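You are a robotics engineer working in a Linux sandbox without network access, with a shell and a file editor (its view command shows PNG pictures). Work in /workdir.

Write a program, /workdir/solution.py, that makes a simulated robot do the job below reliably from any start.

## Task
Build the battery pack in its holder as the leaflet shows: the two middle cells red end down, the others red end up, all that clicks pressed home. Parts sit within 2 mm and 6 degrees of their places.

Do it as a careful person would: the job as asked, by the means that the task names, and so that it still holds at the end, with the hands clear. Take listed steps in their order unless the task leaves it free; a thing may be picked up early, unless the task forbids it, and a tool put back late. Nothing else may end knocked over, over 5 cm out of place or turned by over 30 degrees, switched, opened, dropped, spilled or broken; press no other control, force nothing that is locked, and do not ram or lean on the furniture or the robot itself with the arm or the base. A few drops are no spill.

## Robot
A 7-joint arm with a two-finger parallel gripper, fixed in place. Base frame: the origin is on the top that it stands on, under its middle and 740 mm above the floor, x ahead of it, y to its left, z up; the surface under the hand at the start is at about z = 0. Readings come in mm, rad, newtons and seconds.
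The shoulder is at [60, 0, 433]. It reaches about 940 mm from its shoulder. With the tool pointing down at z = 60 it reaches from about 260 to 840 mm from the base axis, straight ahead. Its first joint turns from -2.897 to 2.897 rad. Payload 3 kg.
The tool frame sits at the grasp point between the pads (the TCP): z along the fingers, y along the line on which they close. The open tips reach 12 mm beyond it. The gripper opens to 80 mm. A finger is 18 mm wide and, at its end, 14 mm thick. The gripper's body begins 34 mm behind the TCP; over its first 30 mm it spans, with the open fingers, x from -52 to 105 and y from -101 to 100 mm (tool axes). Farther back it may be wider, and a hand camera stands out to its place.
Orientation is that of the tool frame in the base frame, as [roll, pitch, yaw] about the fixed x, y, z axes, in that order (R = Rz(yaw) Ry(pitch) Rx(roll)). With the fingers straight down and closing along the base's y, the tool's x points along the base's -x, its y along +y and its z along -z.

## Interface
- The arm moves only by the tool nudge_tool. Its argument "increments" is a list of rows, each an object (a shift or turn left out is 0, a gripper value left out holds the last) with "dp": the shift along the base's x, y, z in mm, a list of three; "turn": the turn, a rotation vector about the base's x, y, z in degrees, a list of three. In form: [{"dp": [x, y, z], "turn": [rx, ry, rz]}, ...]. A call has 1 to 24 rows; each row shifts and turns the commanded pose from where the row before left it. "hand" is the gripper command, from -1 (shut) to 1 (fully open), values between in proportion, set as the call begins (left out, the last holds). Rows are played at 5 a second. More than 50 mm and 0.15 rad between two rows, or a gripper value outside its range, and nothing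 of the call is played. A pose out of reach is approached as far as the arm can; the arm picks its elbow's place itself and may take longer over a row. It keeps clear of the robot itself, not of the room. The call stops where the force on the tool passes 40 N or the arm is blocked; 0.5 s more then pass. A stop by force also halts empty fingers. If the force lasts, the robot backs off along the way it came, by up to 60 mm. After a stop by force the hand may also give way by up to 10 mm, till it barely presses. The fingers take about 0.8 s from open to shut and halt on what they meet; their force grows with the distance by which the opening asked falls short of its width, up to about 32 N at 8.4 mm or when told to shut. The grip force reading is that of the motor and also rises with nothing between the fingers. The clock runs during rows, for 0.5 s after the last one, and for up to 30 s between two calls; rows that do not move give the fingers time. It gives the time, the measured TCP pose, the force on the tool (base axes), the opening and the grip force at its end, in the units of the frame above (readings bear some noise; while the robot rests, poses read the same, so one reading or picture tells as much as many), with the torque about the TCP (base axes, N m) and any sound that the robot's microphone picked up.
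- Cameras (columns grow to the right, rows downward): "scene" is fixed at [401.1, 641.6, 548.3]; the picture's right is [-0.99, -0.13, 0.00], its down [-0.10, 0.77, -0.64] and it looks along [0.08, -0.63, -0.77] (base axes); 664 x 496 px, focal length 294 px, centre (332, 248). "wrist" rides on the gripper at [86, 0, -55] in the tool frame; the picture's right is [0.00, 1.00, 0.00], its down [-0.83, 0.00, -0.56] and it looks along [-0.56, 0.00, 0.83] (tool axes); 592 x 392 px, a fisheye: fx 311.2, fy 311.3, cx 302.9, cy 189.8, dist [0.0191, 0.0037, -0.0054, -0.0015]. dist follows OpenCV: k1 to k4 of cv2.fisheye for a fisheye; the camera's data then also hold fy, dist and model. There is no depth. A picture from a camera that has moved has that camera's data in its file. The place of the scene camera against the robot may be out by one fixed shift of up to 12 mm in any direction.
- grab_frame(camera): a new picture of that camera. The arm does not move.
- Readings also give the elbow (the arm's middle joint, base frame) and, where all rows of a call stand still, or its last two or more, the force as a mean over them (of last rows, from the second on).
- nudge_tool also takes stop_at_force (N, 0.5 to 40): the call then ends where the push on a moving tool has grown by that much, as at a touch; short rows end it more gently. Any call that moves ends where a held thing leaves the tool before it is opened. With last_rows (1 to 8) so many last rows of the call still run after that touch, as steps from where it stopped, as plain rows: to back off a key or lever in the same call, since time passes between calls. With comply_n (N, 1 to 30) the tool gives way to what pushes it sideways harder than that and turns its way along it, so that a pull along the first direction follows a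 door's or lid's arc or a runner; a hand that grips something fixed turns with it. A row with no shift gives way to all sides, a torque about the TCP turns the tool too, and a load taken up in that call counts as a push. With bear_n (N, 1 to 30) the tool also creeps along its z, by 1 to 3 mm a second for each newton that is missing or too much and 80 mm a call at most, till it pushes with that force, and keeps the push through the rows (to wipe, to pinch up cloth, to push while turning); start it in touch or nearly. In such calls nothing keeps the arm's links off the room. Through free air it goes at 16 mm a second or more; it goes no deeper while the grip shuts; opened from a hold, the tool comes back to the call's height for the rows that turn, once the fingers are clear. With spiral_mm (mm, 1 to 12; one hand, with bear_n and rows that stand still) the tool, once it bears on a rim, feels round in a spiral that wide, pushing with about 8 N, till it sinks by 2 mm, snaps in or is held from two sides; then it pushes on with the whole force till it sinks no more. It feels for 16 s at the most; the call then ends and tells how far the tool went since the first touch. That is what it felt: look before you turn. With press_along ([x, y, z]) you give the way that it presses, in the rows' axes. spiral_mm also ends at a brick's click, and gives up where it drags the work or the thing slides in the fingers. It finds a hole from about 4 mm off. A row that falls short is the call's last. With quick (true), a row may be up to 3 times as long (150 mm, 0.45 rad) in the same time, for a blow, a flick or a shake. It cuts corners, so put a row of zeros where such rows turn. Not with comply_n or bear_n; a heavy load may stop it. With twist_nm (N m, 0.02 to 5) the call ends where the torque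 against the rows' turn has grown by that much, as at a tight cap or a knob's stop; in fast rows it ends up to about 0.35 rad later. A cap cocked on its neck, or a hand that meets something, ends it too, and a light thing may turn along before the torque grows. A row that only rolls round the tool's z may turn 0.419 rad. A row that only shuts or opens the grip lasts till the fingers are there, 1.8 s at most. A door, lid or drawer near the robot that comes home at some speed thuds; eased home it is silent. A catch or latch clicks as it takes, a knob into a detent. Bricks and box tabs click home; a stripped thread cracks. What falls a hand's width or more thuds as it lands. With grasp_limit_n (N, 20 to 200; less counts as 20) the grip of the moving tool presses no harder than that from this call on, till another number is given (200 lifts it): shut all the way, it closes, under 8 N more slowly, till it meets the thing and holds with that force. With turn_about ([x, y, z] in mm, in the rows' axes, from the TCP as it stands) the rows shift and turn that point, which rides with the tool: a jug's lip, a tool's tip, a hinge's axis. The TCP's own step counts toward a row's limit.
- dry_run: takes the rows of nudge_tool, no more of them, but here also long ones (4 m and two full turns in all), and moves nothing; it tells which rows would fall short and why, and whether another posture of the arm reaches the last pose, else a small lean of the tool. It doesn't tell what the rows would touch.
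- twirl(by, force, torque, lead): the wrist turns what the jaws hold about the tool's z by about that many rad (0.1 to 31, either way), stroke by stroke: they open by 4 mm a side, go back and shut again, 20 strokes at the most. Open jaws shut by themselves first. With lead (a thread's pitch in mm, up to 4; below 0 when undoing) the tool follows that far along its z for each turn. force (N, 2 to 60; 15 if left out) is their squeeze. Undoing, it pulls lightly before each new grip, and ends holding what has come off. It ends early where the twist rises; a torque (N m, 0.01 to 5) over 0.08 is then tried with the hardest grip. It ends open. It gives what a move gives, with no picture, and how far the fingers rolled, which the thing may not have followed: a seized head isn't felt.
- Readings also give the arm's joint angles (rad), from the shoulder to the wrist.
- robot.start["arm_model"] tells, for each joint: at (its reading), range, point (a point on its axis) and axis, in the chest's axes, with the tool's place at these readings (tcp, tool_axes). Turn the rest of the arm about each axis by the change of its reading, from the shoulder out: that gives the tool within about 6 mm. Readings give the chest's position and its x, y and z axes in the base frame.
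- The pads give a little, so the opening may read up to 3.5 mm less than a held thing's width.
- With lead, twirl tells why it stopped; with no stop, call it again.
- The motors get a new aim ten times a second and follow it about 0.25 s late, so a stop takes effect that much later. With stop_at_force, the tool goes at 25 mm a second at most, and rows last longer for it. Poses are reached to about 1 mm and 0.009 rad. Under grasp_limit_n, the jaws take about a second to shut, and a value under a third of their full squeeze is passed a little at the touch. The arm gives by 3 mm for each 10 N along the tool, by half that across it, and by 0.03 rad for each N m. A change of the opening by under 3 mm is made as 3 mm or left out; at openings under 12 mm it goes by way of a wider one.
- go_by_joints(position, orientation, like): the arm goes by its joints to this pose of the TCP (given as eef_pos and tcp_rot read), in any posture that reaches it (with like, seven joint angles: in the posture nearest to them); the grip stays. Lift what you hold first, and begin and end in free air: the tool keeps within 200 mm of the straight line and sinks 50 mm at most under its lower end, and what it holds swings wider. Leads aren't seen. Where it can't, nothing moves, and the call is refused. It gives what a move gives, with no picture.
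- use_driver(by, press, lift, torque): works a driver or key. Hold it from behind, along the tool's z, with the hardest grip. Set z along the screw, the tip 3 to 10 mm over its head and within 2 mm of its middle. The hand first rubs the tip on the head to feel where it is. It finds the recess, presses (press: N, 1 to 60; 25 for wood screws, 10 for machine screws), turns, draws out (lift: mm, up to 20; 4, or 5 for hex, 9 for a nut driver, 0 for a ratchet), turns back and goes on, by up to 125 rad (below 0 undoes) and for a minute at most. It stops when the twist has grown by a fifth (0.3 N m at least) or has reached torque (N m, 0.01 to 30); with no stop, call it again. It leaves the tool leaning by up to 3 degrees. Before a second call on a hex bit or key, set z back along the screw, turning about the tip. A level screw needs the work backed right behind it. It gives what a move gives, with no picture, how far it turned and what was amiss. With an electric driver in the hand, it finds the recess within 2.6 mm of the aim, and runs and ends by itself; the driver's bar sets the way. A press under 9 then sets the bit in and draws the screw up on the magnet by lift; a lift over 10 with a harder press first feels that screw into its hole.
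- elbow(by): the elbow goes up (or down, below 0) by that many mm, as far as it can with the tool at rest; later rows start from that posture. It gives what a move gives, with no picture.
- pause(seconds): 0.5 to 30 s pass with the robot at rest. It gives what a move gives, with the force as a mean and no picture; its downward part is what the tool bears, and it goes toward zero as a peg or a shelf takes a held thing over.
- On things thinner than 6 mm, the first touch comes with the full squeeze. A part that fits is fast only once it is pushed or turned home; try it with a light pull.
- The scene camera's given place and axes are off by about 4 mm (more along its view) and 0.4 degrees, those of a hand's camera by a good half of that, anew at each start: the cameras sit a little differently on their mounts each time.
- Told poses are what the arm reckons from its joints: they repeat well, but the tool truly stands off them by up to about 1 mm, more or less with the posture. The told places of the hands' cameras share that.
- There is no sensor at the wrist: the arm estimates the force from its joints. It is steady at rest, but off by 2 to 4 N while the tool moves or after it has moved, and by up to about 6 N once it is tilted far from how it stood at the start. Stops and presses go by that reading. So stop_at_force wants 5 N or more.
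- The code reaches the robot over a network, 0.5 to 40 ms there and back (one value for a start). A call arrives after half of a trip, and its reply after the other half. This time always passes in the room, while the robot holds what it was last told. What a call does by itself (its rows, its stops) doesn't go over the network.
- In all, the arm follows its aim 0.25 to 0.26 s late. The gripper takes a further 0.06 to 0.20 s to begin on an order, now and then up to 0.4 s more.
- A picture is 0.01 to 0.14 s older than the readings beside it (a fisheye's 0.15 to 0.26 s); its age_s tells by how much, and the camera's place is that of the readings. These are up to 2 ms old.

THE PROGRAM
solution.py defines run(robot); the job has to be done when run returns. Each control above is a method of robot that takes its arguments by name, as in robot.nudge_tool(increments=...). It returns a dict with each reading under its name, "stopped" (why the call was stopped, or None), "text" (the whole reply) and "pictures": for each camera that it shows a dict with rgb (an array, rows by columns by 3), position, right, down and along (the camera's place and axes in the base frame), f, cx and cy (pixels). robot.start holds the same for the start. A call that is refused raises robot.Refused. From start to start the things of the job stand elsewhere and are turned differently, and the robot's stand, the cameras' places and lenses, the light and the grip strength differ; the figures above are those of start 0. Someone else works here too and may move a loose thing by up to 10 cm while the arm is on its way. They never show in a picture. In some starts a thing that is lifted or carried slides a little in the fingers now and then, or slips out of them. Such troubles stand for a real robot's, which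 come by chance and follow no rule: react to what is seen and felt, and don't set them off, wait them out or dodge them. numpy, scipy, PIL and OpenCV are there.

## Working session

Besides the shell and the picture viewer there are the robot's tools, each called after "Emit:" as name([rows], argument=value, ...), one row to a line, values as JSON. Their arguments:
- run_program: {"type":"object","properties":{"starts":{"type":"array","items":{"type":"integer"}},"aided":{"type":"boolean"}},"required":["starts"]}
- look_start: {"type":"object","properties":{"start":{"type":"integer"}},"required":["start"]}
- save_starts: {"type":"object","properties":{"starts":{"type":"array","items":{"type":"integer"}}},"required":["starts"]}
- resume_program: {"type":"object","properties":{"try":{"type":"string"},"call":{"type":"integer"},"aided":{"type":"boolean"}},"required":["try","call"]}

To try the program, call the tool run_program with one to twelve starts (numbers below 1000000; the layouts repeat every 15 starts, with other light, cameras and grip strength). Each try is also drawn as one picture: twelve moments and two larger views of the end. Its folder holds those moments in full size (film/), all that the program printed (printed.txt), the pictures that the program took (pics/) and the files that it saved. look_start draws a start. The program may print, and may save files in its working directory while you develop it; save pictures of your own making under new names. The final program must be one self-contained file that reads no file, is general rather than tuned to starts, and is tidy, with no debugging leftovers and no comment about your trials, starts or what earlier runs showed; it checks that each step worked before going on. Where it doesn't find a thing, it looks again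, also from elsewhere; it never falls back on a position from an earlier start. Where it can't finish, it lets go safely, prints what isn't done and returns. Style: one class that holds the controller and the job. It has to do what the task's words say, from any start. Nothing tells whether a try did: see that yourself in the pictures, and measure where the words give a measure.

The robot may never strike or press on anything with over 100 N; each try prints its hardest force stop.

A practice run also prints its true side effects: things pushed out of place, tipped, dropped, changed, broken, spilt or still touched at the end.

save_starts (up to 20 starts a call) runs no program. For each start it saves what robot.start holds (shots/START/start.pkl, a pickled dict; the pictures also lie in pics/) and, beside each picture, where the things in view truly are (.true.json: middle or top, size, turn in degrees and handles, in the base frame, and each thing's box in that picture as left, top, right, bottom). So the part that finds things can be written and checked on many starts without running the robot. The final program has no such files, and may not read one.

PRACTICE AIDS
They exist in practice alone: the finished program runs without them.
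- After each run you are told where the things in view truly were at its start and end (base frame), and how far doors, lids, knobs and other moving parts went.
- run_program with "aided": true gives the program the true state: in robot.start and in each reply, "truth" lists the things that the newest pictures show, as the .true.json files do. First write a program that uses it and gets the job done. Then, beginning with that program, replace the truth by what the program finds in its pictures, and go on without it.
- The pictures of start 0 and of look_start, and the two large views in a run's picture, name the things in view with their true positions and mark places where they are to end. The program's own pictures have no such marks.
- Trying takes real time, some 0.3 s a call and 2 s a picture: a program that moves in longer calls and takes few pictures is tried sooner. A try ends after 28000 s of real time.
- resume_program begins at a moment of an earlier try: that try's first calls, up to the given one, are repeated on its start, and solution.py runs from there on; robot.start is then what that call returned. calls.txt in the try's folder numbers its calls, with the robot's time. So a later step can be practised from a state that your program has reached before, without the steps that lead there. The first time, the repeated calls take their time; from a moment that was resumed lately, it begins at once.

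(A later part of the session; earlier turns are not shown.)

```bash
cd /workdir; sed -n 301,700p src/60_builder.py
```

```text
            chunk, poses, q = chunk[good], poses[good], q[good]
            good = self.reach(poses @ pose(p=-Z * BACK))[1]
            good[good] = self.hand_room(poses[good], widths[chunk[good]], np.full(good.sum(), 4), own) > .8
            rows, poses, q = (np.repeat(a[good], 2, 0) for a in (chunk, poses, q))
            gaps = np.resize([6., 2.5], len(rows))
            room = self.hand_room(poses, widths[rows], gaps, points)
            for back in BACK / 2, BACK:
                good = room > .7
                room[good] = np.minimum(room[good], self.hand_room(poses[good] @ pose(p=-Z * back), widths[rows[good]],
                                                                  gaps[good], points))
            limit = np.minimum(q - self.arm.low, self.arm.high - q).min(1, initial=.3)
            worth = merit[rows] + .25 * np.log(np.maximum(room, .01)) + gaps / 20 + limit - abs(q - self.q).sum(1) / 30
            worth[room <= .7] = -np.inf
            if judge and np.isfinite(worth).any():
                worth[np.isfinite(worth)] += judge(rows[np.isfinite(worth)])
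            best = [(rows[k], gaps[k], worth[k]) for k in np.argsort(-worth) if np.isfinite(worth[k])]
            if best:
                return best
        return []

    def plan_insertion(self, thing, task, ignore=()):
        """A grasp with which the thing can go straight to its seat, if there is one."""
        G, widths, _, merit = pinches(thing.name, thing.T, self.bench)
        seats = np.array([self.holder.T @ task.seat @ pose(turn(Z, yaw)) for yaw in task.yaws])
        tilts = np.degrees(np.arccos(np.clip(-G[:, :3, 2] @ task.seat[2, :3], -1, 1)))
        keep = (tilts < task.tilt + 1) & (G[:, :3, :3] @ SIGHT @ task.seat[2, :3] < -.6)
        if task.tilt < 45:
            keep &= norm(G[:, :2, 3], axis=1) < (26 if thing.name == "board" else 4)
        G, widths, merit, chosen = G[keep], widths[keep], (merit - tilts / 40)[keep], {}
        points = self.obstacles(seats[0, :3, 3], thing, *ignore)

        def judge(rows):
            unique, back = np.unique(rows, return_inverse=True)
            poses = (seats @ G[unique, None]).reshape(-1, 4, 4)
            poses[:, 2, 3] += task.early
            q, good = self.reach(poses)
            good[good] = self.reach(shifted(poses[good], Z * (task.entry + 25)))[1]
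            room = np.zeros(len(poses))
            room[good] = self.hand_room(poses[good], widths[unique].repeat(len(seats))[good], np.full(good.sum(), 3.5), points)
            worth = np.where(room > .9, .25 * np.log(np.clip(room, .01, 3)) - abs(q[:, 6] - .5) / 20, -np.inf)
            worth = worth.reshape(len(unique), -1)
            chosen.update(zip(unique, worth.argmax(1)))
            return worth.max(1)[back]

        for row, gap, _ in self.usable(thing, G, widths, merit, ignore, judge)[:1]:
            return SimpleNamespace(G=G[row], width=widths[row], gap=gap, place=seats[chosen[row]])

    def handlings(self, thing, upward, turning, ignore=()):
        """Usable grasps, each with the way that the thing then lies when it is put down at the origin.

        They leave it lying as it does or, with turning, turn it a quarter towards upward (+1 or -1)."""
        G, widths, swings, merit = (np.repeat(a, 2, 0) for a in pinches(thing.name, thing.T, self.bench))
        tilts = -swings % 90 - np.resize([0, 90], len(G))
        tools = np.array([pose(tool_turn(0, tilt)) for tilt in np.arange(-90, 90, 7.5)])[np.int32(tilts / 7.5 + 12)]
        lying = tools @ inv(G)
        tools[:, :3, 3] = -(lying @ np.r_[thing.shape.middle, 1])[:, :3] * [1, 1, 0]
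        tools[:, 2, 3] = self.bench - bottom(thing.shape, lying)
        stable = (abs(lying[:, 2, :3] @ np.array([R[2] for R in RESTS[thing.name]]).T) > .99).any(1)
        drop = np.maximum(self.bench + 1.1 - bottom(hand_shape(0, 0, 4), tools), 0)
        good = (stable | is_round(thing.shape)) & (abs(tilts) < 55) & (drop < (.1 if is_round(thing.shape) else 6))
        gain = np.round(lying[:, 2, 2] - np.round(thing.T[2, 2])) * upward * (thing.name != "fuse")
        rows = np.flatnonzero(good & (gain > 0 if turning else (gain == 0) & (lying[:, 2, :3] @ thing.T[2, :3] > .6)))
        merit, plans = merit - abs(tilts) / 150 - drop / 10, {}
        for row, gap, _ in self.usable(thing, G[rows], widths[rows], merit[rows], ignore):
            k = rows[row]
            plans.setdefault((tilts[k], widths[k]), SimpleNamespace(
                G=G[k], width=widths[k], gap=gap, place=tools[k] @ inv(G[k]), drop=drop[k]))
        return list(plans.values())

    def plan_shift(self, thing, task=None, keep_off=(), ignore=()):
        """A grasp and a free place to put the thing down, if possible one from which it is nearer to its step."""
        upward, fallback, here = task.seat[2, 2] if task else 0, None, thing.T
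        for turning in True, False:
            for plan in self.handlings(thing, upward, turning, ignore)[:6]:
                for place in self.free_places(thing, plan, keep_off):
                    found = SimpleNamespace(**{**vars(plan), "place": shifted(place, Z * plan.drop)})
                    fallback, thing.T = fallback or found, place
                    helps = not task or self.plan_insertion(thing, task) or self.handlings(thing, upward, True)
                    thing.T = here
                    if helps:
                        return found
        return fallback

    def free_places(self, thing, plan, keep_off):
        """A few poses in which a plan can leave a thing on the bench, turned in different ways."""
        spots = apply(self.holder.T, grid(np.arange(-400, 401, 16), np.arange(-160, 201, 16), [0])) * [1, 1, 0]
        spots = spots[abs(norm(spots, axis=1) - 550) < 190]
        points = self.obstacles(self.holder.T[:3, 3], thing, reach=2000)
        size = norm(apply(plan.place, thing.shape.skin)[:, :2], axis=1).max()
        free = cKDTree(points[points[:, 2] < 120, :2]).query(spots[:, :2])[0] - size
        cost = -np.minimum(free, 80) + norm(spots - thing.T[:3, 3], axis=1) / 25 + abs(norm(spots, axis=1) - 540) / 12
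        for other in keep_off:
            cost += np.maximum(170 - norm(spots - other.T[:3, 3], axis=1), 0)
        cost[free < 12], places = np.inf, []
        while len(places) < 8 and np.isfinite(cost.min()):
            spot = spots[cost.argmin()]
            cost[norm(spots - spot, axis=1) < 30] = np.inf
            yaws = np.degrees(np.arctan2(spot[1], spot[0] - 60)) + np.array([90, -90, 50, -50, 130, -130, 0, 180])
            poses = np.array([pose(turn(Z, yaw), spot) @ plan.place for yaw in yaws])
            tools, near, ones = poses @ plan.G, points[norm(points - spot, axis=1) < 330], np.ones(len(yaws))
            q, good = self.reach(shifted(tools, Z * 30))
            good &= self.reach(tools)[1] & (self.hand_room(shifted(tools, Z * 9), plan.width * ones, 6 * ones, near + Z * 9) > 4)
            order = np.argsort(np.arange(len(yaws)) // 2 + abs(q[:, 6] - self.q[6]) / 10)
            places += list(poses[order][good[order]])
        return places[:8]

    def in_the_way(self, thing, plan):
        """The loose things that leave the hand no room for a plan."""
        poses, both = np.array([thing.T, plan.place]) @ plan.G, np.ones(2)
        return [other for other in self.movable(thing)
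                if self.hand_room(poses, plan.width * both, plan.gap * both, apply(other.T, other.shape.skin)).min() < 1]

    # ------------------------------------------------------------ handling

    def pick(self, thing, plan):
        """Takes a thing up with a planned grasp, after a last look at it."""
        soft = thing.name in SOFT
        self.grip(max(plan.width + 2 * plan.gap, 14))
        self.travel(thing.T @ plan.G @ pose(p=-Z * BACK))
        view, others = self.look(), self.scenery(thing)
        T = fit(thing.shape, thing.T, [view], others, thing.T, [1.5, 1.5, .2, .1, .1, 2], (5, 3, 2))
        if quality(thing.shape, T, [backdrop(view, others)], others) < .7 * LEAST.get(thing.name, .4):
            raise RuntimeError(f"the {thing.name} is no longer where it was")
        thing.T, grasp = T, T @ plan.G
        free = (self.slide(grasp @ pose(p=-Z * 30), 80) and self.slide(grasp @ pose(p=-Z * 5), 25, stop_at_force=7)
                and self.slide(grasp, 8, stop_at_force=6))
        if not free and norm(grasp[:3, 3] - self.tcp[:3, 3]) > 2.5:
            self.back_off()
            raise RuntimeError(f"the fingers met something on the way to the {thing.name}")
        self.grip((plan.width - 3) * soft)
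        if not -4 - soft < self.opening - plan.width < 2 or self.opening < 1:
            self.grip(plan.width + 2 * plan.gap)
            self.back_off()
            raise RuntimeError(f"the fingers missed the {thing.name}")
        thing.in_hand, thing.width, thing.origin, self.held = inv(self.tcp) @ T, self.opening, T, thing
        thing.in_hand[1, 3] = inv(plan.G)[1, 3]
        self.slide(shifted(self.aim, Z * 25), 50)

    def back_off(self, by=40):
        self.slide(shifted(self.aim @ pose(p=-Z * 5), Z * by), 80)

    def let_go(self, gap=5):
        thing, self.held = self.held, None
        self.grip(max(self.opening + 2 * gap + 1 + 3 * (thing.name in SOFT), 14))

    def check_hold(self, view):
        """Measures how the held thing sits between the fingers: as it was, or slid down and swung between the pads."""
        thing, others, pads = self.held, self.scenery(self.held), self.tcp[:3, 1]
        axes, pivot = np.c_[unit(np.cross(pads, Z)), pads, Z], apply(inv(thing.in_hand), 5 * Z)
        still = fit(thing.shape, thing.T, [view], others, thing.T, [.5, 1, .1, .3, .3, .5], (4, 2), view.T[:3, :3])
        slid = fit(thing.shape, thing.T, [view], others, thing.T, [.6, .4, 3.5, .5, 4, 1], (28, 12, 5, 2), axes, pivot)
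        support = [edge_support(thing.shape, T, [view], others) for T in (still, slid)]
        self.note("hold", thing, still, slid, support, view)
        thing.T = slid if support[1] > support[0] + .08 else still
        thing.in_hand = inv(self.tcp) @ thing.T

    def put_down(self, place):
        """Sets the held thing down."""
        thing = self.held
        self.travel(shifted(place, Z * 30) @ inv(thing.in_hand))
        self.check_hold(self.look())
        goal = place @ inv(thing.in_hand)
        if self.slide(shifted(goal, Z * 5), 25, stop_at_force=7):
            self.slide(shifted(goal, -Z * 2), 5, stop_at_force=5)
        self.let_go()
        self.back_off()

    def line_up(self, task, seat):
        """Measures the held part and what it goes onto in one picture; gives the tool's pose at the seat."""
        view = self.look()
        self.check_hold(view)
        bases = [thing for thing in self.known() if thing.name in task.bases]
        moves = [fit(base.shape, base.T, [view], self.scenery(base), base.T, [1, 1, .2, .1, .1, .5], (8, 4, 2))
                 @ inv(base.T) @ seat for base in bases]
        seen = pose(Rotation.from_matrix([T[:3, :3] for T in moves]).mean().as_matrix(), np.mean(moves, 0)[:3, 3])
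        self.note("base", bases, seat, seen, view)
        return seen @ inv(self.held.in_hand)

    def sink(self, task, goal):
        """Lowers the held part into its seat, feeling for the way where it meets a rim; tells whether it went in."""
        depth = goal[2, 3] + task.early + min(task.entry / 2, 3)
        self.slide(shifted(goal, Z * (task.early or -3)), 6, stop_at_force=8)
        self.note("sunk", goal)
        if self.tcp[2, 3] > depth:
            self.call("nudge_tool", increments=[{"dp": [0, 0, 0]}] * 3, bear_n=10, spiral_mm=3, press_along=[0, 0, -1])
            self.aim = self.tcp
            self.note("spiral", goal)
        return self.tcp[2, 3] < depth

    def insert(self, task, seat):
        """Brings the held part over its seat, lines it up by sight, sets it in and lets go."""
        thing = self.held
        for _ in range(3):
            self.travel(shifted(seat, Z * (task.entry + 25)) @ inv(thing.in_hand))
            lags = [self.tcp - self.aim]
            for above, speed in (6, 25), (3, 15):
                goal = self.line_up(task, seat)
                self.slide(shifted(goal, Z * (task.entry + above)), speed, stop_at_force=7)
                lags.append(self.tcp - self.aim)
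            if self.sink(task, shifted(goal, -np.mean(lags, 0)[:3, 3] * [.8, .8, 0])):
                self.let_go(3)
                self.back_off()
                thing.T = seat
                return
            self.slide(shifted(goal, Z * (task.entry + 22)), 40)
        raise RuntimeError(f"the {thing.name} would not go in")

    def press(self, thing, seat, force):
        """Pushes a part down with the shut fingertips; gives how far above its seat it ends."""
        own = apply(seat, thing.shape.skin)
        rest = self.obstacles(seat[:3, 3], thing)
        spots = apply(seat, grid(np.arange(-36, 37, 2), [0], [0]))
        poses = np.array([pose(self.holder.T[:3, :3] @ tool_turn(yaw), spot) for spot in spots for yaw in (0, 180, 90, -90)])
        for P in poses:
            P[2, 3] = own[(abs(apply(inv(P), own)[:, :2]) < [7, 11]).all(1), 2].max(initial=0) + 12.3
        q, good = self.reach(poses)
        good &= clearance(hand_shape(0, 0), poses + pose(np.zeros((3, 3)), Z * .8) * [[1], [1], [1], [0]], rest) > 0
        cost = norm((poses - seat)[:, :2, 3], axis=1) + abs(q[:, 6] - self.q[6]) / 3 + 1e3 * ~good
        cost += 2 * (abs(poses[:, :3, 1] @ seat[:3, 1]) < .5) + 1e3 * (poses[:, 2, 3] < 13)
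        if cost.min() > 1e3:
            raise RuntimeError(f"the fingertips can't get at the {thing.name}")
        goal = poses[cost.argmin()]
        proud = max((thing.T - seat)[2, 3], 0)
        self.grip(0)
        self.travel(shifted(goal, Z * (proud + 25)))
        self.slide(shifted(goal, Z * (proud + 4)), 25, stop_at_force=7)
        self.slide(shifted(goal, -Z * 18), 6, stop_at_force=force)
        left = self.tcp[2, 3] - goal[2, 3]
        self.note("pressed", goal)
        self.slide(shifted(goal, Z * (proud + 30)), 60)
        self.grip(50)
        return left

    # ------------------------------------------------------------ the job

    def shift(self, thing, task=None, keep_off=()):
        """Puts a thing down at a free place, or else moves one that is in its way."""
        plan = self.plan_shift(thing, task, keep_off)
        if plan:
            self.pick(thing, plan)
            self.put_down(plan.place)
        elif len(keep_off) > 2 or not self.make_way(thing, self.plan_shift(thing, None, keep_off, self.movable(thing)), keep_off):
            raise RuntimeError(f"no way was found to take the {thing.name}")

    def movable(self, thing):
        """The loose things that this one doesn't lie on."""
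        return [other for other in self.loose(thing) if not lies_on(thing, other)]

    def make_way(self, thing, plan, keep_off=()):
        """Moves a thing that is in the way of a plan; tells whether there was one."""
        blockers = self.in_the_way(thing, plan) if plan else []
        if blockers:
            blocker = max(blockers, key=lambda other: apply(other.T, other.shape.skin)[:, 2].max())
            self.locate(blocker)
            self.shift(blocker, None, [thing, *(keep_off or [self.holder])])
        return bool(blockers)

    def uncover(self):
        """Takes flat parts off whatever they lie on."""
        for thing in [thing for thing in self.things if thing.name in LEANING]:
            for _ in range(3):
                if thing.T is None or bottom(thing.shape, thing.T) > 4 or any(
                        lies_on(thing, other) for other in self.known(thing)):
                    self.locate(thing)
                    self.shift(thing, None, [self.holder])

    def nearest_seat(self, thing, task):
        """The one of a step's seats that a part is turned most like, and how far it is beside, above and turned from it."""
        seats = [self.holder.T @ task.seat @ pose(turn(Z, yaw)) for yaw in task.yaws]
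        seat = min(seats, key=lambda seat: angle(seat, thing.T))
        off = apply(thing.T, thing.shape.middle) - apply(seat, thing.shape.middle)
        lean = np.degrees(np.arccos(min(seat[:3, 2] @ thing.T[:3, 2], 1)))
        return seat, norm(off[:2]), off[2], lean if is_round(thing.shape) else angle(seat, thing.T)

    def inspect(self, thing):
        """Measures a part that should be in its seat, from two sides."""
        shape, others = thing.shape, self.scenery(thing)
        views = self.look_twice(apply(thing.T, shape.middle) + Z * .4 * (shape.high - shape.low)[2])
        T = fit(shape, thing.T, views, others, thing.T, [1, 1, 2, 1.5, 1.5, 1.5], (10, 5, 2))
        score = quality(shape, T, [backdrop(view, others) for view in views], others)
        self.note("inspect", thing, T, score)
        if score > .8 * LEAST.get(thing.name, .4):
            thing.T = T
        else:
            self.locate(thing)

    def settle(self, thing, task):
        """Whether a part is home, after pressing it if it clicks or stands proud."""
        seat, beside, above, turned = self.nearest_seat(thing, task)
        if beside > 2.5 or turned > 6 or above > max(task.early + 2, .7 * task.entry):
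            return False
        if task.snaps or above > 1.2:
            if self.press(thing, seat, 28 if task.snaps else 15) > 1.2:
                self.inspect(thing)
                return False
        thing.T, thing.loose = seat, False
        return True

    def choose(self, task):
        """The part for a step: a lost one first, else the one that is nearest to going in."""
        def cost(thing):
            if thing.T is None:
                return -1e4
            beside = self.nearest_seat(thing, task)[1]
            return abs(norm(thing.T[:3, 3]) - 540) - 500 * thing.T[2, 2] * task.seat[2, 2] - 2000 * (beside < 80)
        return min([thing for thing in self.named(task.name) if thing.loose], key=cost)

    def do(self, task):
        """Carries out a step of the leaflet."""
        for _ in range(8):
            thing = self.choose(task)
            self.locate(thing)
            if self.settle(thing, task):
                return
            plan = self.plan_insertion(thing, task)
            if plan:
                self.pick(thing, plan)
                self.insert(task, plan.place)
                self.inspect(thing)
                if self.settle(thing, task):
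                    return
            elif not self.make_way(thing, self.plan_insertion(thing, task, self.movable(thing))):
                self.shift(thing, task)
        raise RuntimeError(f"the {task.name} is not in its place")

    def recover(self):
        """Puts back what is held and lifts the hand clear."""
        try:
            if self.held:
                self.put_down(self.held.origin)
        except RuntimeError:
            if self.held:
                self.let_go()
        self.slide(shifted(self.aim, Z * max(150 - self.aim[2, 3], 0)), 80)

    def persist(self, action, *arguments):
        """Tries something till it works; where it keeps failing, the bench is looked over anew."""
        for self.failures in range(8):
            try:
                if self.failures in (3, 6) and self.holder.T is not None:
                    self.survey()
                return action(*arguments)
            except RuntimeError as trouble:
                failure = trouble
                self.recover()
        raise failure

    def build(self, first=0, last=99):
        """The whole job."""
        left = STEPS[first:last]
        try:
            if not first:
                for action in self.find_holder, self.survey, self.uncover:
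                    self.persist(action)
            while left:
                self.persist(self.do, left[0])
                left.pop(0)
            print("The pack is built.")
        except (RuntimeError, self.robot.Refused) as trouble:
            self.recover()
            print(f"Stopped, as {trouble}. Not done: {', '.join(task.name for task in left)}.")
        self.slide(shifted(self.aim, Z * max(250 - self.aim[2, 3], 0)))


def run(robot):
    PackBuilder(robot).build()
```

```bash
cd /workdir; cat dev/tail.py dev/make.py dev/off.py dev/pic.py dev/calls.py dev/ed.py dev/lib.py; cat dev/sim.py; ls runs
```

```text
# ================= development only
import pickle, time, traceback, base64, zlib
np.set_printoptions(precision=2, suppress=True, linewidth=200)
NM={'dust cap':'cap','pack foot':'foot','lower cell spacer':'lower spacer','lithium cell':'cell','upper cell spacer':'upper spacer','protection board':'board','red fuse':'fuse','charge indicator':'indicator','pack sleeve':'sleeve','pack lid':'lid'}
import builtins,sys
LOG=open('log.txt','w',1)
def print(*a,**k):
    builtins.print(*a,file=LOG)
    if str(a[0]).startswith(('Stopped','The pack','END','  !! do')): SHORT.append(' '.join(map(str,a))[:110].replace('  !! do ',''))
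SHORT=[]
class Spy:
    def __init__(s, robot): s.r=robot; s.start=robot.start; s.Refused=robot.Refused; s.n=CFG.get('call',0); s.b=None; s.pics=[]; s.truth=[]; s.calls=[]; s.wait=0
    def __getattr__(s, name):
        def f(**k):
            t=time.time(); s.n+=1
            try: d=getattr(s.r,name)(**k)
            except s.Refused as e: print('     ',s.n,name,'REFUSED',e,np.array(k.get('position',0)),np.array(k.get('like',0)),'from',s.b.q); raise
            pass; s.wait+=time.time()-t
            if 'truth' in d: s.truth=d['truth']
            rec={a:b for a,b in d.items() if a not in('pictures','truth')}; s.calls.append((s.n,name,k,rec))
            if name=='grab_frame':
                P=dict(d['pictures'][k['camera']]); P['rgb']=cv2.imencode('.png',P['rgb'])[1]
                s.pics.append(dict(n=s.n,pic=P,p=s.b.tcp[:3,3],R=s.b.tcp[:3,:3],w=s.b.opening,truth=d.get('truth'),state=state(s.b)))
                return d
            extra=d['text'].split('\n'); extra=[l for l in extra if l.split(':')[0] not in d and not l.startswith(('stopped','joints')) or l.startswith('heard')]
            if (d['stopped'] and 'changed by' not in d['stopped']) or (extra and name!='grab_frame') or s.b.verbose: print('     ',s.n,name,{a:b for a,b in k.items() if a not in('increments','position','like','orientation')},np.array(d['eef_pos']),'F',np.array(d['ft_force']),'w',d['gripper_width'],(d['stopped'] or '')[:40],' | '.join(extra))
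            return d
        return f
def state(b):
    return dict(aim=b.aim,mount=b.mount,bench=b.bench,held=[i for i,t in enumerate(b.things) if t is b.held],
                things=[{k:v for k,v in vars(t).items() if k not in('shape','views')} for t in b.things],
                **{k:getattr(b,k) for k in KEEP if hasattr(b,k)})
KEEP=('done','green')
def restore(b,S):
    for t,d in zip(b.things,S['things']): vars(t).update(d)
    b.mount,b.bench=S['mount'],S['bench']; b.aim=S.get('aim',b.aim); b.held=b.things[S['held'][0]] if S['held'] else None
    for k in KEEP:
        if k in S: setattr(b,k,S[k])
def show(b,t):
    if t.T is None: return t.name+' missing'
    c=apply(t.T,t.shape.middle); s='%s c=%s up=%s yaw %.1f'%(t.name,c.round(1),t.T[2,:3].round(2),np.degrees(np.arctan2(t.T[1,0],t.T[0,0])))
    tr=[u for u in b.robot.truth if NM.get(u['name'],u['name'])==t.name]
    if tr: u=min(tr,key=lambda u:norm(c-u['centre'])); s+=' truth d=%s yaw %s tilt %s'%((c-u['centre']).round(1),u['yaw'],u['tilt'])
    return s
def wrap(name,after=None,verbose=False):
    old=getattr(PackBuilder,name)
    def f(b,*a,**k):
        t0=time.time(); n0=b.robot.n; w0=b.robot.wait; b.states[n0,name]=pickle.dumps(state(b)); v=b.verbose; b.verbose=v or verbose
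        if name=='do': print('=== do',STEPS.index(a[0]) if False else [s is a[0] for s in STEPS].index(True),a[0].name,'call',n0,'t %.0f'%b.reply['time_s'])
        try: r=old(b,*a,**k)
        except RuntimeError as e: print('  !!',name,e); raise
        finally: b.verbose=v
        if after and after(b,r,*a): print('  %s@%d'%(name,n0),after(b,r,*a),'[%.0fs]'%dt if (dt:=time.time()-t0-(b.robot.wait-w0))>4 else '')
        return r
    setattr(PackBuilder,name,f)
def plan_text(b,r,t,*a):
    if not r: return None
    P=t.T@r.G; s='w %.0f gap %.0f tcp(part) %s tilt %.0f cam %+.0f'%(r.width,r.gap,r.G[:3,3].round(1),np.degrees(np.arccos(-P[2,2])),np.degrees(np.arcsin(P[2,0])))
    return s+' -> %s up %s'%(r.place[:3,3].round(),r.place[2,:3].round())
def hand_text(T): return '%s %s'%(T[:3,3].round(1),np.degrees(rotvec(T[:3,:3])).round(1))
wrap('find_holder',lambda b,r:'%s mount %s leaflet %s'%(show(b,b.holder),hand_text(b.mount),(inv(b.holder.T)@b.leaflet.T)[:3,3].round()))
wrap('survey',lambda b,r,*a:'missing %s'%[t.name for t in b.things if t.T is None])
wrap('search',lambda b,r,t:show(b,t))
wrap('locate',lambda b,r,t:show(b,t))
wrap('plan_insertion',plan_text); wrap('plan_shift',plan_text)
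wrap('pick',lambda b,r,t,p:'w %.1f off %s'%(b.opening,hand_text(t.in_hand@p.G)))
def delta(b,t,T,R):
    c=apply(t.T,t.shape.middle); return '%s %s'%((R.T@(apply(T,t.shape.middle)-c)).round(1),np.degrees(R.T@rotvec(T[:3,:3]@t.T[:3,:3].T)).round(1))
def note(b,what,*a):
    H=inv(b.holder.T)
    if what=='hold':
        t,still,slid,sup,view=a; R=b.tcp[:3,:3]; c=apply(t.T,t.shape.middle)
        tr=[u for u in b.robot.truth if NM.get(u['name'],u['name'])==t.name]
        tr=(R.T@(min(tr,key=lambda u:norm(c-u['centre']))['centre']-c)).round(1) if tr else ''
        print('    hold@%d still %.2f %s | slid %.2f %s | true'%(b.robot.n,sup[0],delta(b,t,still,R),sup[1],delta(b,t,slid,R)),tr,'SLID' if sup[1]>sup[0]+.08 else '')
    elif what=='base':
        bases,seat,seen,view=a; print('    base',(H[:3,:3]@(seen-seat)[:3,3]).round(1),'%.1f'%np.degrees(rotvec(seen[:3,:3]@seat[:3,:3].T))[2])
    elif what=='inspect':
        t,T,q=a; print('    inspect@%d q %.2f'%(b.robot.n,q),delta(b,t,T,b.holder.T[:3,:3]),show(b,t).partition('truth')[2])
    else: print('   ',what+'@%d'%b.robot.n,(H[:3,:3]@(b.tcp-a[0])[:3,3]).round(1),'F',np.array(b.reply['ft_force']))
PackBuilder.note=note
wrap('put_down',lambda b,r,*a:''); wrap('insert',lambda b,r,*a:'',CFG.get('verbose',False)); wrap('do')
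def run(robot):
    spy=Spy(robot); b=PackBuilder(spy); spy.b=b; b.verbose=False; b.states={}; t0=time.time()
    try:
        if 'state' in CFG: restore(b,pickle.loads(base64.b64decode(CFG['state'])))
        exec(CFG.get('code','b.build()'),globals(),dict(b=b))
    except Exception: traceback.print_exc(-2,file=sys.stdout); traceback.print_exc(file=LOG)
    b.states[spy.n,'end']=pickle.dumps(state(b))
    pickle.dump(dict(pics=spy.pics,states=b.states,calls=spy.calls,end=state(b),start={k:v for k,v in robot.start.items() if k!='pictures'}),open('log.pkl','wb'))
    print('END calls',spy.n,'real %.0f wait %.0f sim %.0f'%(time.time()-t0,spy.wait,b.reply['time_s']))
    builtins.print(' | '.join(SHORT[-8:]))
"""make.py [final] | [code=...] [verbose=1] [from=RUN:CALL:METHOD]"""
import glob,sys,pickle,base64
src=''.join(open(f).read() for f in sorted(glob.glob('/workdir/src/*.py')))
if sys.argv[1:]!=['final']:
    cfg=dict(a.split('=',1) for a in sys.argv[1:])
    if 'code' in cfg and cfg['code'].endswith('.py'): cfg['code']=open(cfg['code']).read()
    if 'from' in cfg:
        r,n,m=cfg.pop('from').split(':'); cfg['call']=int(n)
        L=pickle.load(open(glob.glob(f'/workdir/runs/{r}*/log.pkl')[0],'rb')); cfg['state']=base64.b64encode(pickle.dumps(L['end']) if m=='end' else L['states'][int(n),m]).decode()
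    src+='\nCFG=%r\n'%cfg+open('/workdir/dev/tail.py').read()
open('/workdir/solution.py','w').write(src); compile(src,'s','exec')
exec(open('/workdir/dev/lib.py').read())
SURV={0:'020',1:'020',2:'020',5:'020',6:'020',13:'020',3:'021',4:'021',7:'021',8:'021',9:'021',10:'022',11:'022',14:'022'}
def restore(b,S):
    for t,d in zip(b.things,S['things']): vars(t).update(d)
    b.mount,b.bench=S['mount'],S['bench']; b.aim=S.get('aim',b.aim); b.held=b.things[S['held'][0]] if S['held'] else None
def builder(L,key=None):
    b=PackBuilder(SimpleNamespace(start=L['start']))
    if key is None:
        ks=[k for k in L['states'] if k[1] in('locate','end')]; key=min(ks)
    restore(b,pickle.loads(L['states'][key]))
    for n,name,k,r in L['calls']:
        if n<=key[0] and name!='grab_frame': b.read(r)
    return b
def layout(s): return builder(load('%s_start%d/'%(SURV[s],s)+'../%s_start%d'%(SURV[s],s)))
def load(run):
    g=glob.glob(f'/workdir/runs/{run}/log.pkl') or glob.glob(f'/workdir/runs/{run}*/log.pkl'); return pickle.load(open(g[0],'rb'))
def layout(s): return builder(load('%s_start%d'%(SURV[s],s)))
def ptext(t,r):
    if not r: return 'NONE'
    P=t.T@r.G; return 'w%.0f g%.0f %s tilt %.0f cam %+.0f'%(r.width,r.gap,r.G[:3,3].round(0),np.degrees(np.arccos(np.clip(-P[2,2],-1,1))),np.degrees(np.arcsin(P[2,0])))
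"""pic.py RUN n[r] ... [box=x0,y0,x1,y1] [k=3] [cols=2]   (r = raw)"""
exec(open('/workdir/dev/lib.py').read())
L=load(sys.argv[1]); o=dict(a.split('=') for a in sys.argv[2:] if '=' in a); ims=[]
for a in sys.argv[2:]:
    if '=' in a: continue
    l=pic(L,int(a.rstrip('r'))); v=getview(l)
    im=crop(v,[] if a[-1]=='r' else things_of(l['state']),eval(o.get('box','190,130,420,350')),float(o.get('k',3)),float(o.get('g',.6)))
    cv2.putText(im,a,(3,14),0,.5,(255,255,255),1,cv2.LINE_AA); ims.append(im)
if ims: save(ims,cols=int(o.get('cols',min(2,len(ims)))))
else: print([l['n'] for l in L['pics']])
import pickle,sys,numpy as np
from scipy.spatial.transform import Rotation as Ro
np.set_printoptions(precision=2,suppress=True,linewidth=200,floatmode='fixed')
L=pickle.load(open(sys.argv[1]+'/log.pkl','rb')); a,b=int(sys.argv[2]),int(sys.argv[3])
cmd=None
for n,name,k,r in L['calls']:
    if name=='grab_frame': continue
    p=np.array(r['eef_pos']); R=Ro.from_euler('xyz',r['tcp_rot'])
    if name=='go_by_joints': cmd=np.array(k['position']); cR=Ro.from_euler('xyz',k['orientation']); d=0*cmd
    elif name=='nudge_tool' and cmd is not None:
        d=sum(np.array(x.get('dp',[0,0,0])) for x in k['increments']); cmd=cmd+d
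        for x in k['increments']: cR=Ro.from_rotvec(np.radians(x.get('turn',[0,0,0])))*cR
    else: d=np.zeros(3)
    if a<=n<=b: print(n,name[:5],len(k.get('increments',[])),'d',d,'p',p,'p-cmd',p-cmd,np.degrees((R*cR.inv()).as_rotvec()),'F',np.array(r['ft_force']),'t',r['time_s'],'S' if r['stopped'] else '')
import glob,re
def sub(old,new,count=1):
    hits=[f for f in glob.glob('/workdir/src/*.py') if old in open(f).read()]
    assert len(hits)==1,(old,hits)
    s=open(hits[0]).read(); assert count==0 or s.count(old)==count,(old,s.count(old)); open(hits[0],'w').write(s.replace(old,new))
def redef(name,new):
    """replace a whole def (function or method)"""
    for f in glob.glob('/workdir/src/*.py'):
        s=open(f).read(); m=re.search(r'^( *)def %s\(.*\n(?:(?:\1 +.*)?\n)*'%name,s,re.M)
        if m and len(m.group(1))==len(new.lstrip('\n'))-len(new.lstrip('\n').lstrip(' ')) or (m and not new.strip()):
            tail=len(m.group(0))-len(m.group(0).rstrip('\n'))
            open(f,'w').write(s[:m.start()]+(new.strip('\n')+'\n'*tail if new.strip() else '')+s[m.end():]); return
    raise SystemExit('no def '+name)
import sys,time,glob,pickle; sys.path.insert(0,'/workdir/dev')
from mont import *
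for f in sorted(glob.glob('/workdir/src/[0-8]*.py')): exec(compile(open(f).read(),f,'exec'))
np.set_printoptions(precision=2,suppress=True,linewidth=200)
NM={'pack foot':'foot','lower cell spacer':'lower spacer','lithium cell':'cell','upper cell spacer':'upper spacer','wide bus plate':'wide bus plate','narrow bus plate':'narrow bus plate','insulating plate':'insulating plate','protection board':'board','red fuse':'fuse','charge indicator':'indicator','pack sleeve':'sleeve','pack lid':'lid'}
HOLD={0:(551,197,180),1:(502,57,0),3:(548,197,180),6:(402,55,0),8:(433,-280,-45),13:(424,-280,-45),5:(525,-253,135)}
def flat(x,y,yaw,z=0): return pose(turn(Z,yaw),[x,y,z])
def mkview(l,mount=np.eye(4)): return make_view(l['pic'],mount,(hand_shape(round(l['w']),round(l['w'])),pose(l['R'],l['p'])))
def draw(view,shape,T,z=200,r=None,others=[],label=None,pad=6):
    e=model_edges(shape,T,view,others); c=project(view,apply(T,shape.middle)); r=r or int(shape.radius*311/norm(apply(T,shape.middle)-view.T[:3,3]))+pad
    k=z/(2*r)
    im=cv2.warpAffine(view.rgb.astype('uint8'),np.array([[k,0,-k*(c[0]-r)],[0,k,-k*(c[1]-r)]]),(int(z),int(z)),flags=cv2.INTER_CUBIC); im=(255*(im/255.)**.7).astype('uint8')
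    for p,pl in zip(e.pixel,e.plain): cv2.circle(im,tuple(((p-c+r)*k*16).astype(int)),6,(255,255,0) if pl else (255,0,255),-1,cv2.LINE_AA,4)
    if label: cv2.putText(im,label,(2,12),0,.42,(255,255,255),1,cv2.LINE_AA)
    return im
def overlay(view,things):
    im=(255*(view.rgb/255.)**.7).astype('uint8')
    for sh,T in things:
        e=model_edges(sh,T,view,[])
        for p in e.pixel[~e.plain]: cv2.circle(im,tuple((p*16).astype(int)),4,(255,0,255),-1,cv2.LINE_AA,4)
    return im
def load(run): return pickle.load(open(glob.glob(f'/workdir/runs/{run}*/log.pkl')[0],'rb'))
def getview(l,mount=None):
    l=dict(l); l['pic']=dict(l['pic']); l['pic']['rgb']=cv2.imdecode(l['pic']['rgb'],1)
    return mkview(l,l['state']['mount'] if mount is None else mount)
def pic(L,n): return [l for l in L['pics'] if l['n']==n][0]
def things_of(S): return [(SHAPES[t['name']],t['T']) for t in S['things'] if t['T'] is not None]
def crop(view,things,box=(190,130,420,350),k=3,gamma=.6):
    x0,y0,x1,y1=box
    im=cv2.resize(view.rgb[y0:y1,x0:x1].astype('uint8'),None,fx=k,fy=k,interpolation=cv2.INTER_CUBIC); im=(255*(im/255.)**gamma).astype('uint8')
    for i,(sh,T) in enumerate(things):
        if sh.radius>130: continue
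        e=model_edges(sh,T,view,things[:i]+things[i+1:])
        for p,pl in zip(e.pixel,e.plain): cv2.circle(im,tuple((((p-[x0,y0]+.5)*k-.5)*16).astype(int)),8,(255,255,0) if pl else (255,0,255),-1,cv2.LINE_AA,4)
    return im
def save(ims,path='/tmp/a.png',cols=2):
    ims=list(ims)+[ims[0]*0]*(-len(ims)%cols)
    cv2.imwrite(path,np.vstack([np.hstack(ims[i:i+cols]) for i in range(0,len(ims),cols)])[...,::-1])
"""sim.py N.. : planning-only run of the whole job; N<15 surveyed layouts, else random ones"""
exec(open('/workdir/dev/off.py').read())
class Sim(PackBuilder):
    log=[]; n=0
    def note(s,*a): pass
    def call(s,control,**k):
        s.n+=1; q=s.q; T=s.cmd; op=s.opening
        if control=='go_by_joints':
            path=np.linspace(q,k['like'],20); q=np.array(k['like']); T=forward(s.arm,q[None])[0][0]; P=forward(s.arm,path)[0]
            r=s.room(P,10.).min()
            if r<4 and s.held is None or not s.arm_clear(path,-10).all(): s.log.append('TIGHT(%.0f,%d)'%(r,s.arm_clear(path).all()))
        elif control=='nudge_tool':
            for row in k['increments']:
                T=nudged(T,np.r_[row['dp'],np.radians(row.get('turn',[0,0,0]))],T[:3,3])
            (q,),ok=inverse(s.arm,T[None],q)
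            if not ok[0]: s.log.append('SHORT%s%s'%(T[:3,3].round(),q.round(2) if VERB else ''))
            if 'hand' in k: op=max((k['hand']+1)*40,s.want); s.want=0
        s.cmd=T; s.read({'joint angles':q,'gripper_width':op,'tcp_rot':Rotation.from_matrix(T[:3,:3]).as_euler('xyz'),'eef_pos':T[:3,3],'stopped':None})
    def look(s): return SimpleNamespace(T=s.tcp@pose(np.c_[Y,np.cross(SIGHT,Y),SIGHT],CAMERA))
    def locate(s,t):
        c=apply(t.T,t.shape.middle); s.views=s.look_twice(c) if LOOK else []
        if any(norm(v.T[:3,3]-c)>240 for v in s.views): s.log.append('FAR(%s)'%t.name)
    def inspect(s,t): pass
    def survey(s,*a): pass
    def check_hold(s,v): pass
    def line_up(s,task,seat): return seat@inv(s.held.in_hand)
    def sink(s,task,goal): s.slide(shifted(goal,Z*task.early)); return True
    def press(s,*a): PackBuilder.press(s,*a); return 0
    def grip(s,o,**k):
        if s.plan and o<s.plan.width-2.5: s.want=s.plan.width; s.plan=None
        PackBuilder.grip(s,o,**k)
    def pick(s,t,p):
        s.plan=p; PackBuilder.pick(s,t,p); s.lifts+=1
        if VERB: print('  pick',t.name,t.origin[:3,3].round(),ptext(SimpleNamespace(T=t.origin),p),'->',p.place[:3,3].round(),p.place[2,:3].round())
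    def put_down(s,place):
        t=s.held; PackBuilder.put_down(s,place); t.T=shifted(place,-Z*bottom(t.shape,place)) if place is not t.origin else place; s.log.append(t.name.replace(' ','_')[:8])
    def persist(s,action,*a):
        try: return action(*a)
        except RuntimeError as e: s.log.append('!!'+str(e)); s.fail=True; s.failed=pickle.dumps(dict(things=[{k:v for k,v in vars(t).items() if k!='shape'} for t in s.things],mount=s.mount,bench=s.bench,held=[]))
        s.held=None; s.slide(shifted(s.aim,Z*100))
        if a:
            t=s.choose(a[0]); t.T,t.loose=s.holder.T@a[0].seat,False
fit=lambda shape,T,*a,**k:T
quality=lambda *a:1; backdrop=lambda *a:None
LOOK='look' in sys.argv; VERB='v' in sys.argv
def scatter(b,rng):
    H=b.holder.T; placed=[t for t in b.things if t.name in('plinth','holder','leaflet','bin')]
    def put(t,R,z=0,on=None):
        for _ in range(3000):
            p=apply(H,[rng.uniform(-410,410),rng.uniform(-190,200),0])*[1,1,0] if on is None else on.T[:3,3]*[1,1,0]+rng.uniform(-1,1,3)*(on.shape.high-on.shape.low)*[.4,.4,0]
            Q=turn(Z,rng.uniform(0,360) if t.name not in('rack','tray') else rng.uniform(-25,25)+180*rng.integers(2))
            Q=(H[:3,:3]@Q if t.name in('rack','tray') else Q)@R; T=pose(Q,p-Q@t.shape.middle); T=shifted(T,-Z*bottom(t.shape,T)); pts=apply(T,t.shape.skin)
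            if not 190<norm(p)<(900 if t.name not in('rack','tray') else 830) or (pts[:,0]<160).any() and (abs(pts[:,1]-42)<180).any(): continue
            if on is not None:
                for z in range(0,90):
                    if overlap(t.shape,shifted(T,Z*z),[(on.shape,on.T)])<.3: break
                T=shifted(T,Z*z); pts=pts+Z*z
            if all(u is on or cKDTree(apply(u.T,u.shape.skin)[:,:2]).query(pts[:,:2])[0].min()>(14 if u.name!='plinth' else 2) and distance(u.shape,apply(inv(u.T),pts)).min()>1 for u in placed):
                t.T=T; placed.append(t); return
        raise SystemExit('no place '+t.name)
    rack,tray=b.named('rack')[0],b.named('tray')[0]; put(rack,np.eye(3)); put(tray,np.eye(3))
    b.named('insulating plate')[0].T=tray.T@pose(p=(-59.5,0,16)); holes=rng.permutation(6)
    for i,t in enumerate(b.named('cell')):
        if rng.random()<.25: t.T=rack.T@pose(p=((holes[i]%3-1)*48,26*(-1)**(holes[i]//3),4))
        else: put(t,np.eye(3))
    for name in ('sleeve','lid','foot','upper spacer','lower spacer','wide bus plate','narrow bus plate','indicator','cap','board','fuse'):
        on=None
        if name=='fuse' and rng.random()<.4: on=b.named(rng.choice(['holder','holder','foot','tray','rack']))[0]
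        put(b.named(name)[0],RESTS[name][0],on=on)
def make(n):
    s=n if n<15 else [0,1,2,5,13,6][n%6]
    a=layout(s); b=Sim(a.robot); b.robot.Refused=KeyError; b.things,b.holder,b.leaflet,b.bench=a.things,a.holder,a.leaflet,a.bench
    b.read(a.reply); b.aim=b.cmd=b.tcp; b.log=[]; b.want=0; b.plan=None; b.lifts=0; b.fail=False
    if n>=15: scatter(b,np.random.default_rng(n))
    for t in b.loose():
        f=level(t.shape,t.T)
        if angle(f,t.T)<3.5: t.T=shifted(f,Z*(b.bench-bottom(t.shape,f))) if bottom(t.shape,f)<3.2 else f
    for t in b.things:
        if t.T is None: t.T=shifted(b.named('fuse')[0].T@pose(p=b.named('fuse')[0].shape.middle),0*Z); t.T=pose(p=t.T[:3,3]*[1,1,0])
    return b
if __name__=='__main__' and sys.argv[0].endswith('sim.py'):
  for n in [int(a) for a in sys.argv[1:] if a.isdigit()]:
    if n==12: continue
    t0=time.time(); b=make(n); b.persist(b.uncover)
    for task in STEPS: b.persist(b.do,task)
    if b.fail: open('/tmp/fail%d.pkl'%n,'wb').write(b.failed)
    print(n,'lifts',b.lifts,'%.0fs'%(time.time()-t0),' '.join(b.log),flush=True)
002_start1
003_start0
004_start0
005_start0
006_start7
007_start14
008_start5
009_start0
009_start1
009_start13
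009_start3
009_start6
009_start8
010_start4
011_start4
012_start4
013_start4
014_start4
015_start1
015_start4
016_start4
017_start4
018_start4
019_start0
019_start1
019_start13
019_start5
020_start0
020_start1
020_start13
020_start2
020_start5
020_start6
021_start3
021_start4
021_start7
021_start8
021_start9
022_start10
022_start11
022_start12
022_start14
023_start17
023_start19
023_start27
023_start29
```

```bash
cd /workdir; grep -n "=== do" runs/023_start19/log.txt; awk '/=== do 12/,/=== do 15/' runs/023_start19/log.txt | cut -c1-220 | head -80; ls runs/023_start19 runs/020_start2
```

```text
3:=== do 0 foot call 65 t 76
13:=== do 1 lower spacer call 99 t 145
23:=== do 2 cell call 131 t 183
42:=== do 3 cell call 220 t 297
61:=== do 4 cell call 314 t 426
71:=== do 5 cell call 347 t 466
81:=== do 6 cell call 380 t 506
91:=== do 7 cell call 416 t 550
101:=== do 8 upper spacer call 453 t 596
106:=== do 8 upper spacer call 473 t 627
117:=== do 9 wide bus plate call 520 t 701
128:=== do 10 narrow bus plate call 556 t 763
143:=== do 11 insulating plate call 619 t 846
158:=== do 12 board call 678 t 919
169:=== do 14 indicator call 713 t 967
190:=== do 15 sleeve call 789 t 1075
205:=== do 16 lid call 873 t 1200
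228:=== do 17 cap call 934 t 1290
285:=== do 17 cap call 1128 t 1600
310:=== do 17 cap call 1181 t 1706
336:=== do 17 cap call 1261 t 1842
386:=== do 17 cap call 1390 t 2082
411:=== do 17 cap call 1443 t 2188
437:=== do 17 cap call 1525 t 2325
442:=== do 17 cap call 1541 t 2348
=== do 12 board call 678 t 919
  locate@678 board c=[549.7  99.5   3.9] up=[0. 0. 1.] yaw -71.7 truth d=[-0.3  0.5 -1.1] yaw -72.0 tilt 0 
  plan_insertion@684 w 16 gap 6 tcp(part) [ 4.2  0.  16.7] tilt 7 cam -7 -> [550. 196.  88.] up [-0. -0.  1.] 
  pick@684 w 14.8 off [0.3 0.  0.5] [0.1 0.2 0.2] 
    hold@699 still 0.77 [-0.3  0.1 -0.3] [ 0.1 -0.3  0. ] | slid 0.80 [-0.1  0.1 -0.5] [ 0.2 -0.3  0.1] | true [-0.  -0.3 -0.8] 
    base [-0.4 -2.1  0.3] -0.3
    hold@702 still 0.77 [ 0. -0. -0.] [ 0.1 -0.1  0. ] | slid 0.77 [ 0.2 -0.  -0.2] [ 0.1 -0.1  0. ] | true [ 0.3 -0.3 -0.8] 
    base [-0.4 -2.  -0.1] -0.5
    sunk@704 [-0.2  0.   0.1] F [1.8 0.3 3.1]
    inspect@712 q 0.67 [-0.6 -1.8  0.2] [ 0.8 -0.3 -0.6]  d=[-0.4 -1.4 -1.4] yaw 179.0 tilt 0
The pack is built.
=== do 14 indicator call 713 t 967
  locate@713 indicator c=[593.4 265.1   6.1] up=[ 0. -0.  1.] yaw 118.1 truth d=[-0.6  0.1 -0.9] yaw 118.0 tilt 0 
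  plan_insertion@720 w 12 gap 6 tcp(part) [-0.  -2.2 23.4] tilt 7 cam -7 -> [544. 196.  89.] up [0. 0. 1.] 
  pick@720 w 10.8 off [ 0.1  0.  -0.2] [0.1 0.1 0.2] 
    hold@736 still 0.87 [-0.2  0.1 -0.1] [ 0.2  0.4 -0.4] | slid 0.89 [ 0.2  0.1 -0.4] [-0.1  1.4 -0.8] | true [-0.8 -0.  -1. ] 
    base [-0.6 -2.   0.1] -0.5
    hold@739 still 0.87 [0.2 0.  0.1] [-0.   0.  -0.1] | slid 0.91 [ 1.3  0.  -0.9] [-0.2  0.9 -0.4] | true [-0.1 -0.6 -0.9] 
    base [-0.5 -1.9  0.2] -0.4
    sunk@741 [-0.9  0.5  1.9] F [ 0.1 -0.1  2.4]
    inspect@750 q 0.88 [-1.4 -2.3  2. ] [ 0.4  0.  -1.1]  d=[-1.  -2.4 -2.5] yaw -1.0 tilt 0
  locate@750 indicator c=[545.4 198.2  98. ] up=[0. 0. 1.] yaw -0.8 truth d=[ 0.4  0.2 -1. ] yaw -1.0 tilt 0 
  plan_insertion@756 w 23 gap 6 tcp(part) [ 0.  -0.  17.4] tilt 0 cam +0 -> [544. 196.  89.] up [-0. -0.  1.] 
  pick@756 w 22.7 off [-0.3 -0.   0.5] [-0.1 -0.2 -0. ] 
    hold@770 still 0.85 [-0.5  0.1 -0.3] [ 0.1  0.4 -0.2] | slid 0.86 [-0.4  0.1 -0.3] [ 0.1  2.3 -0.4] | true [-0.1 -0.4 -0.8] 
    base [-1.2 -2.   0.3] -0.9
    hold@773 still 0.86 [-0. -0. -0.] [0.  0.3 0. ] | slid 0.87 [-0.1 -0.   0.1] [-0.   1.7  0.1] | true [ 0.5  0.1 -0.5] 
    base [-1.3 -2.1  0.2] -0.4
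    sunk@775 [-1.4  0.7  1.8] F [-0.4  1.3  1. ]
    inspect@783 q 0.86 [-1.  -1.6  2.1] [ 0.  -0.6 -1.7]  d=[-1.  -1.4 -2.5] yaw 179.0 tilt 0
      787 nudge_tool {'stop_at_force': 28} [545.2 195.3 116.8] F [0.  0.5 1.7] w 0.0 stopped in row 17: the force on the tool heard: snap
    pressed@787 [-1.2  0.3  0.9] F [0.  0.5 1.7]
=== do 15 sleeve call 789 t 1075
runs/020_start2:
calls.txt
film
film.png
log.pkl
log.txt
pics
printed.txt
solution.py

runs/023_start19:
calls.txt
film
film.png
log.pkl
log.txt
pics
printed.txt
solution.py
```

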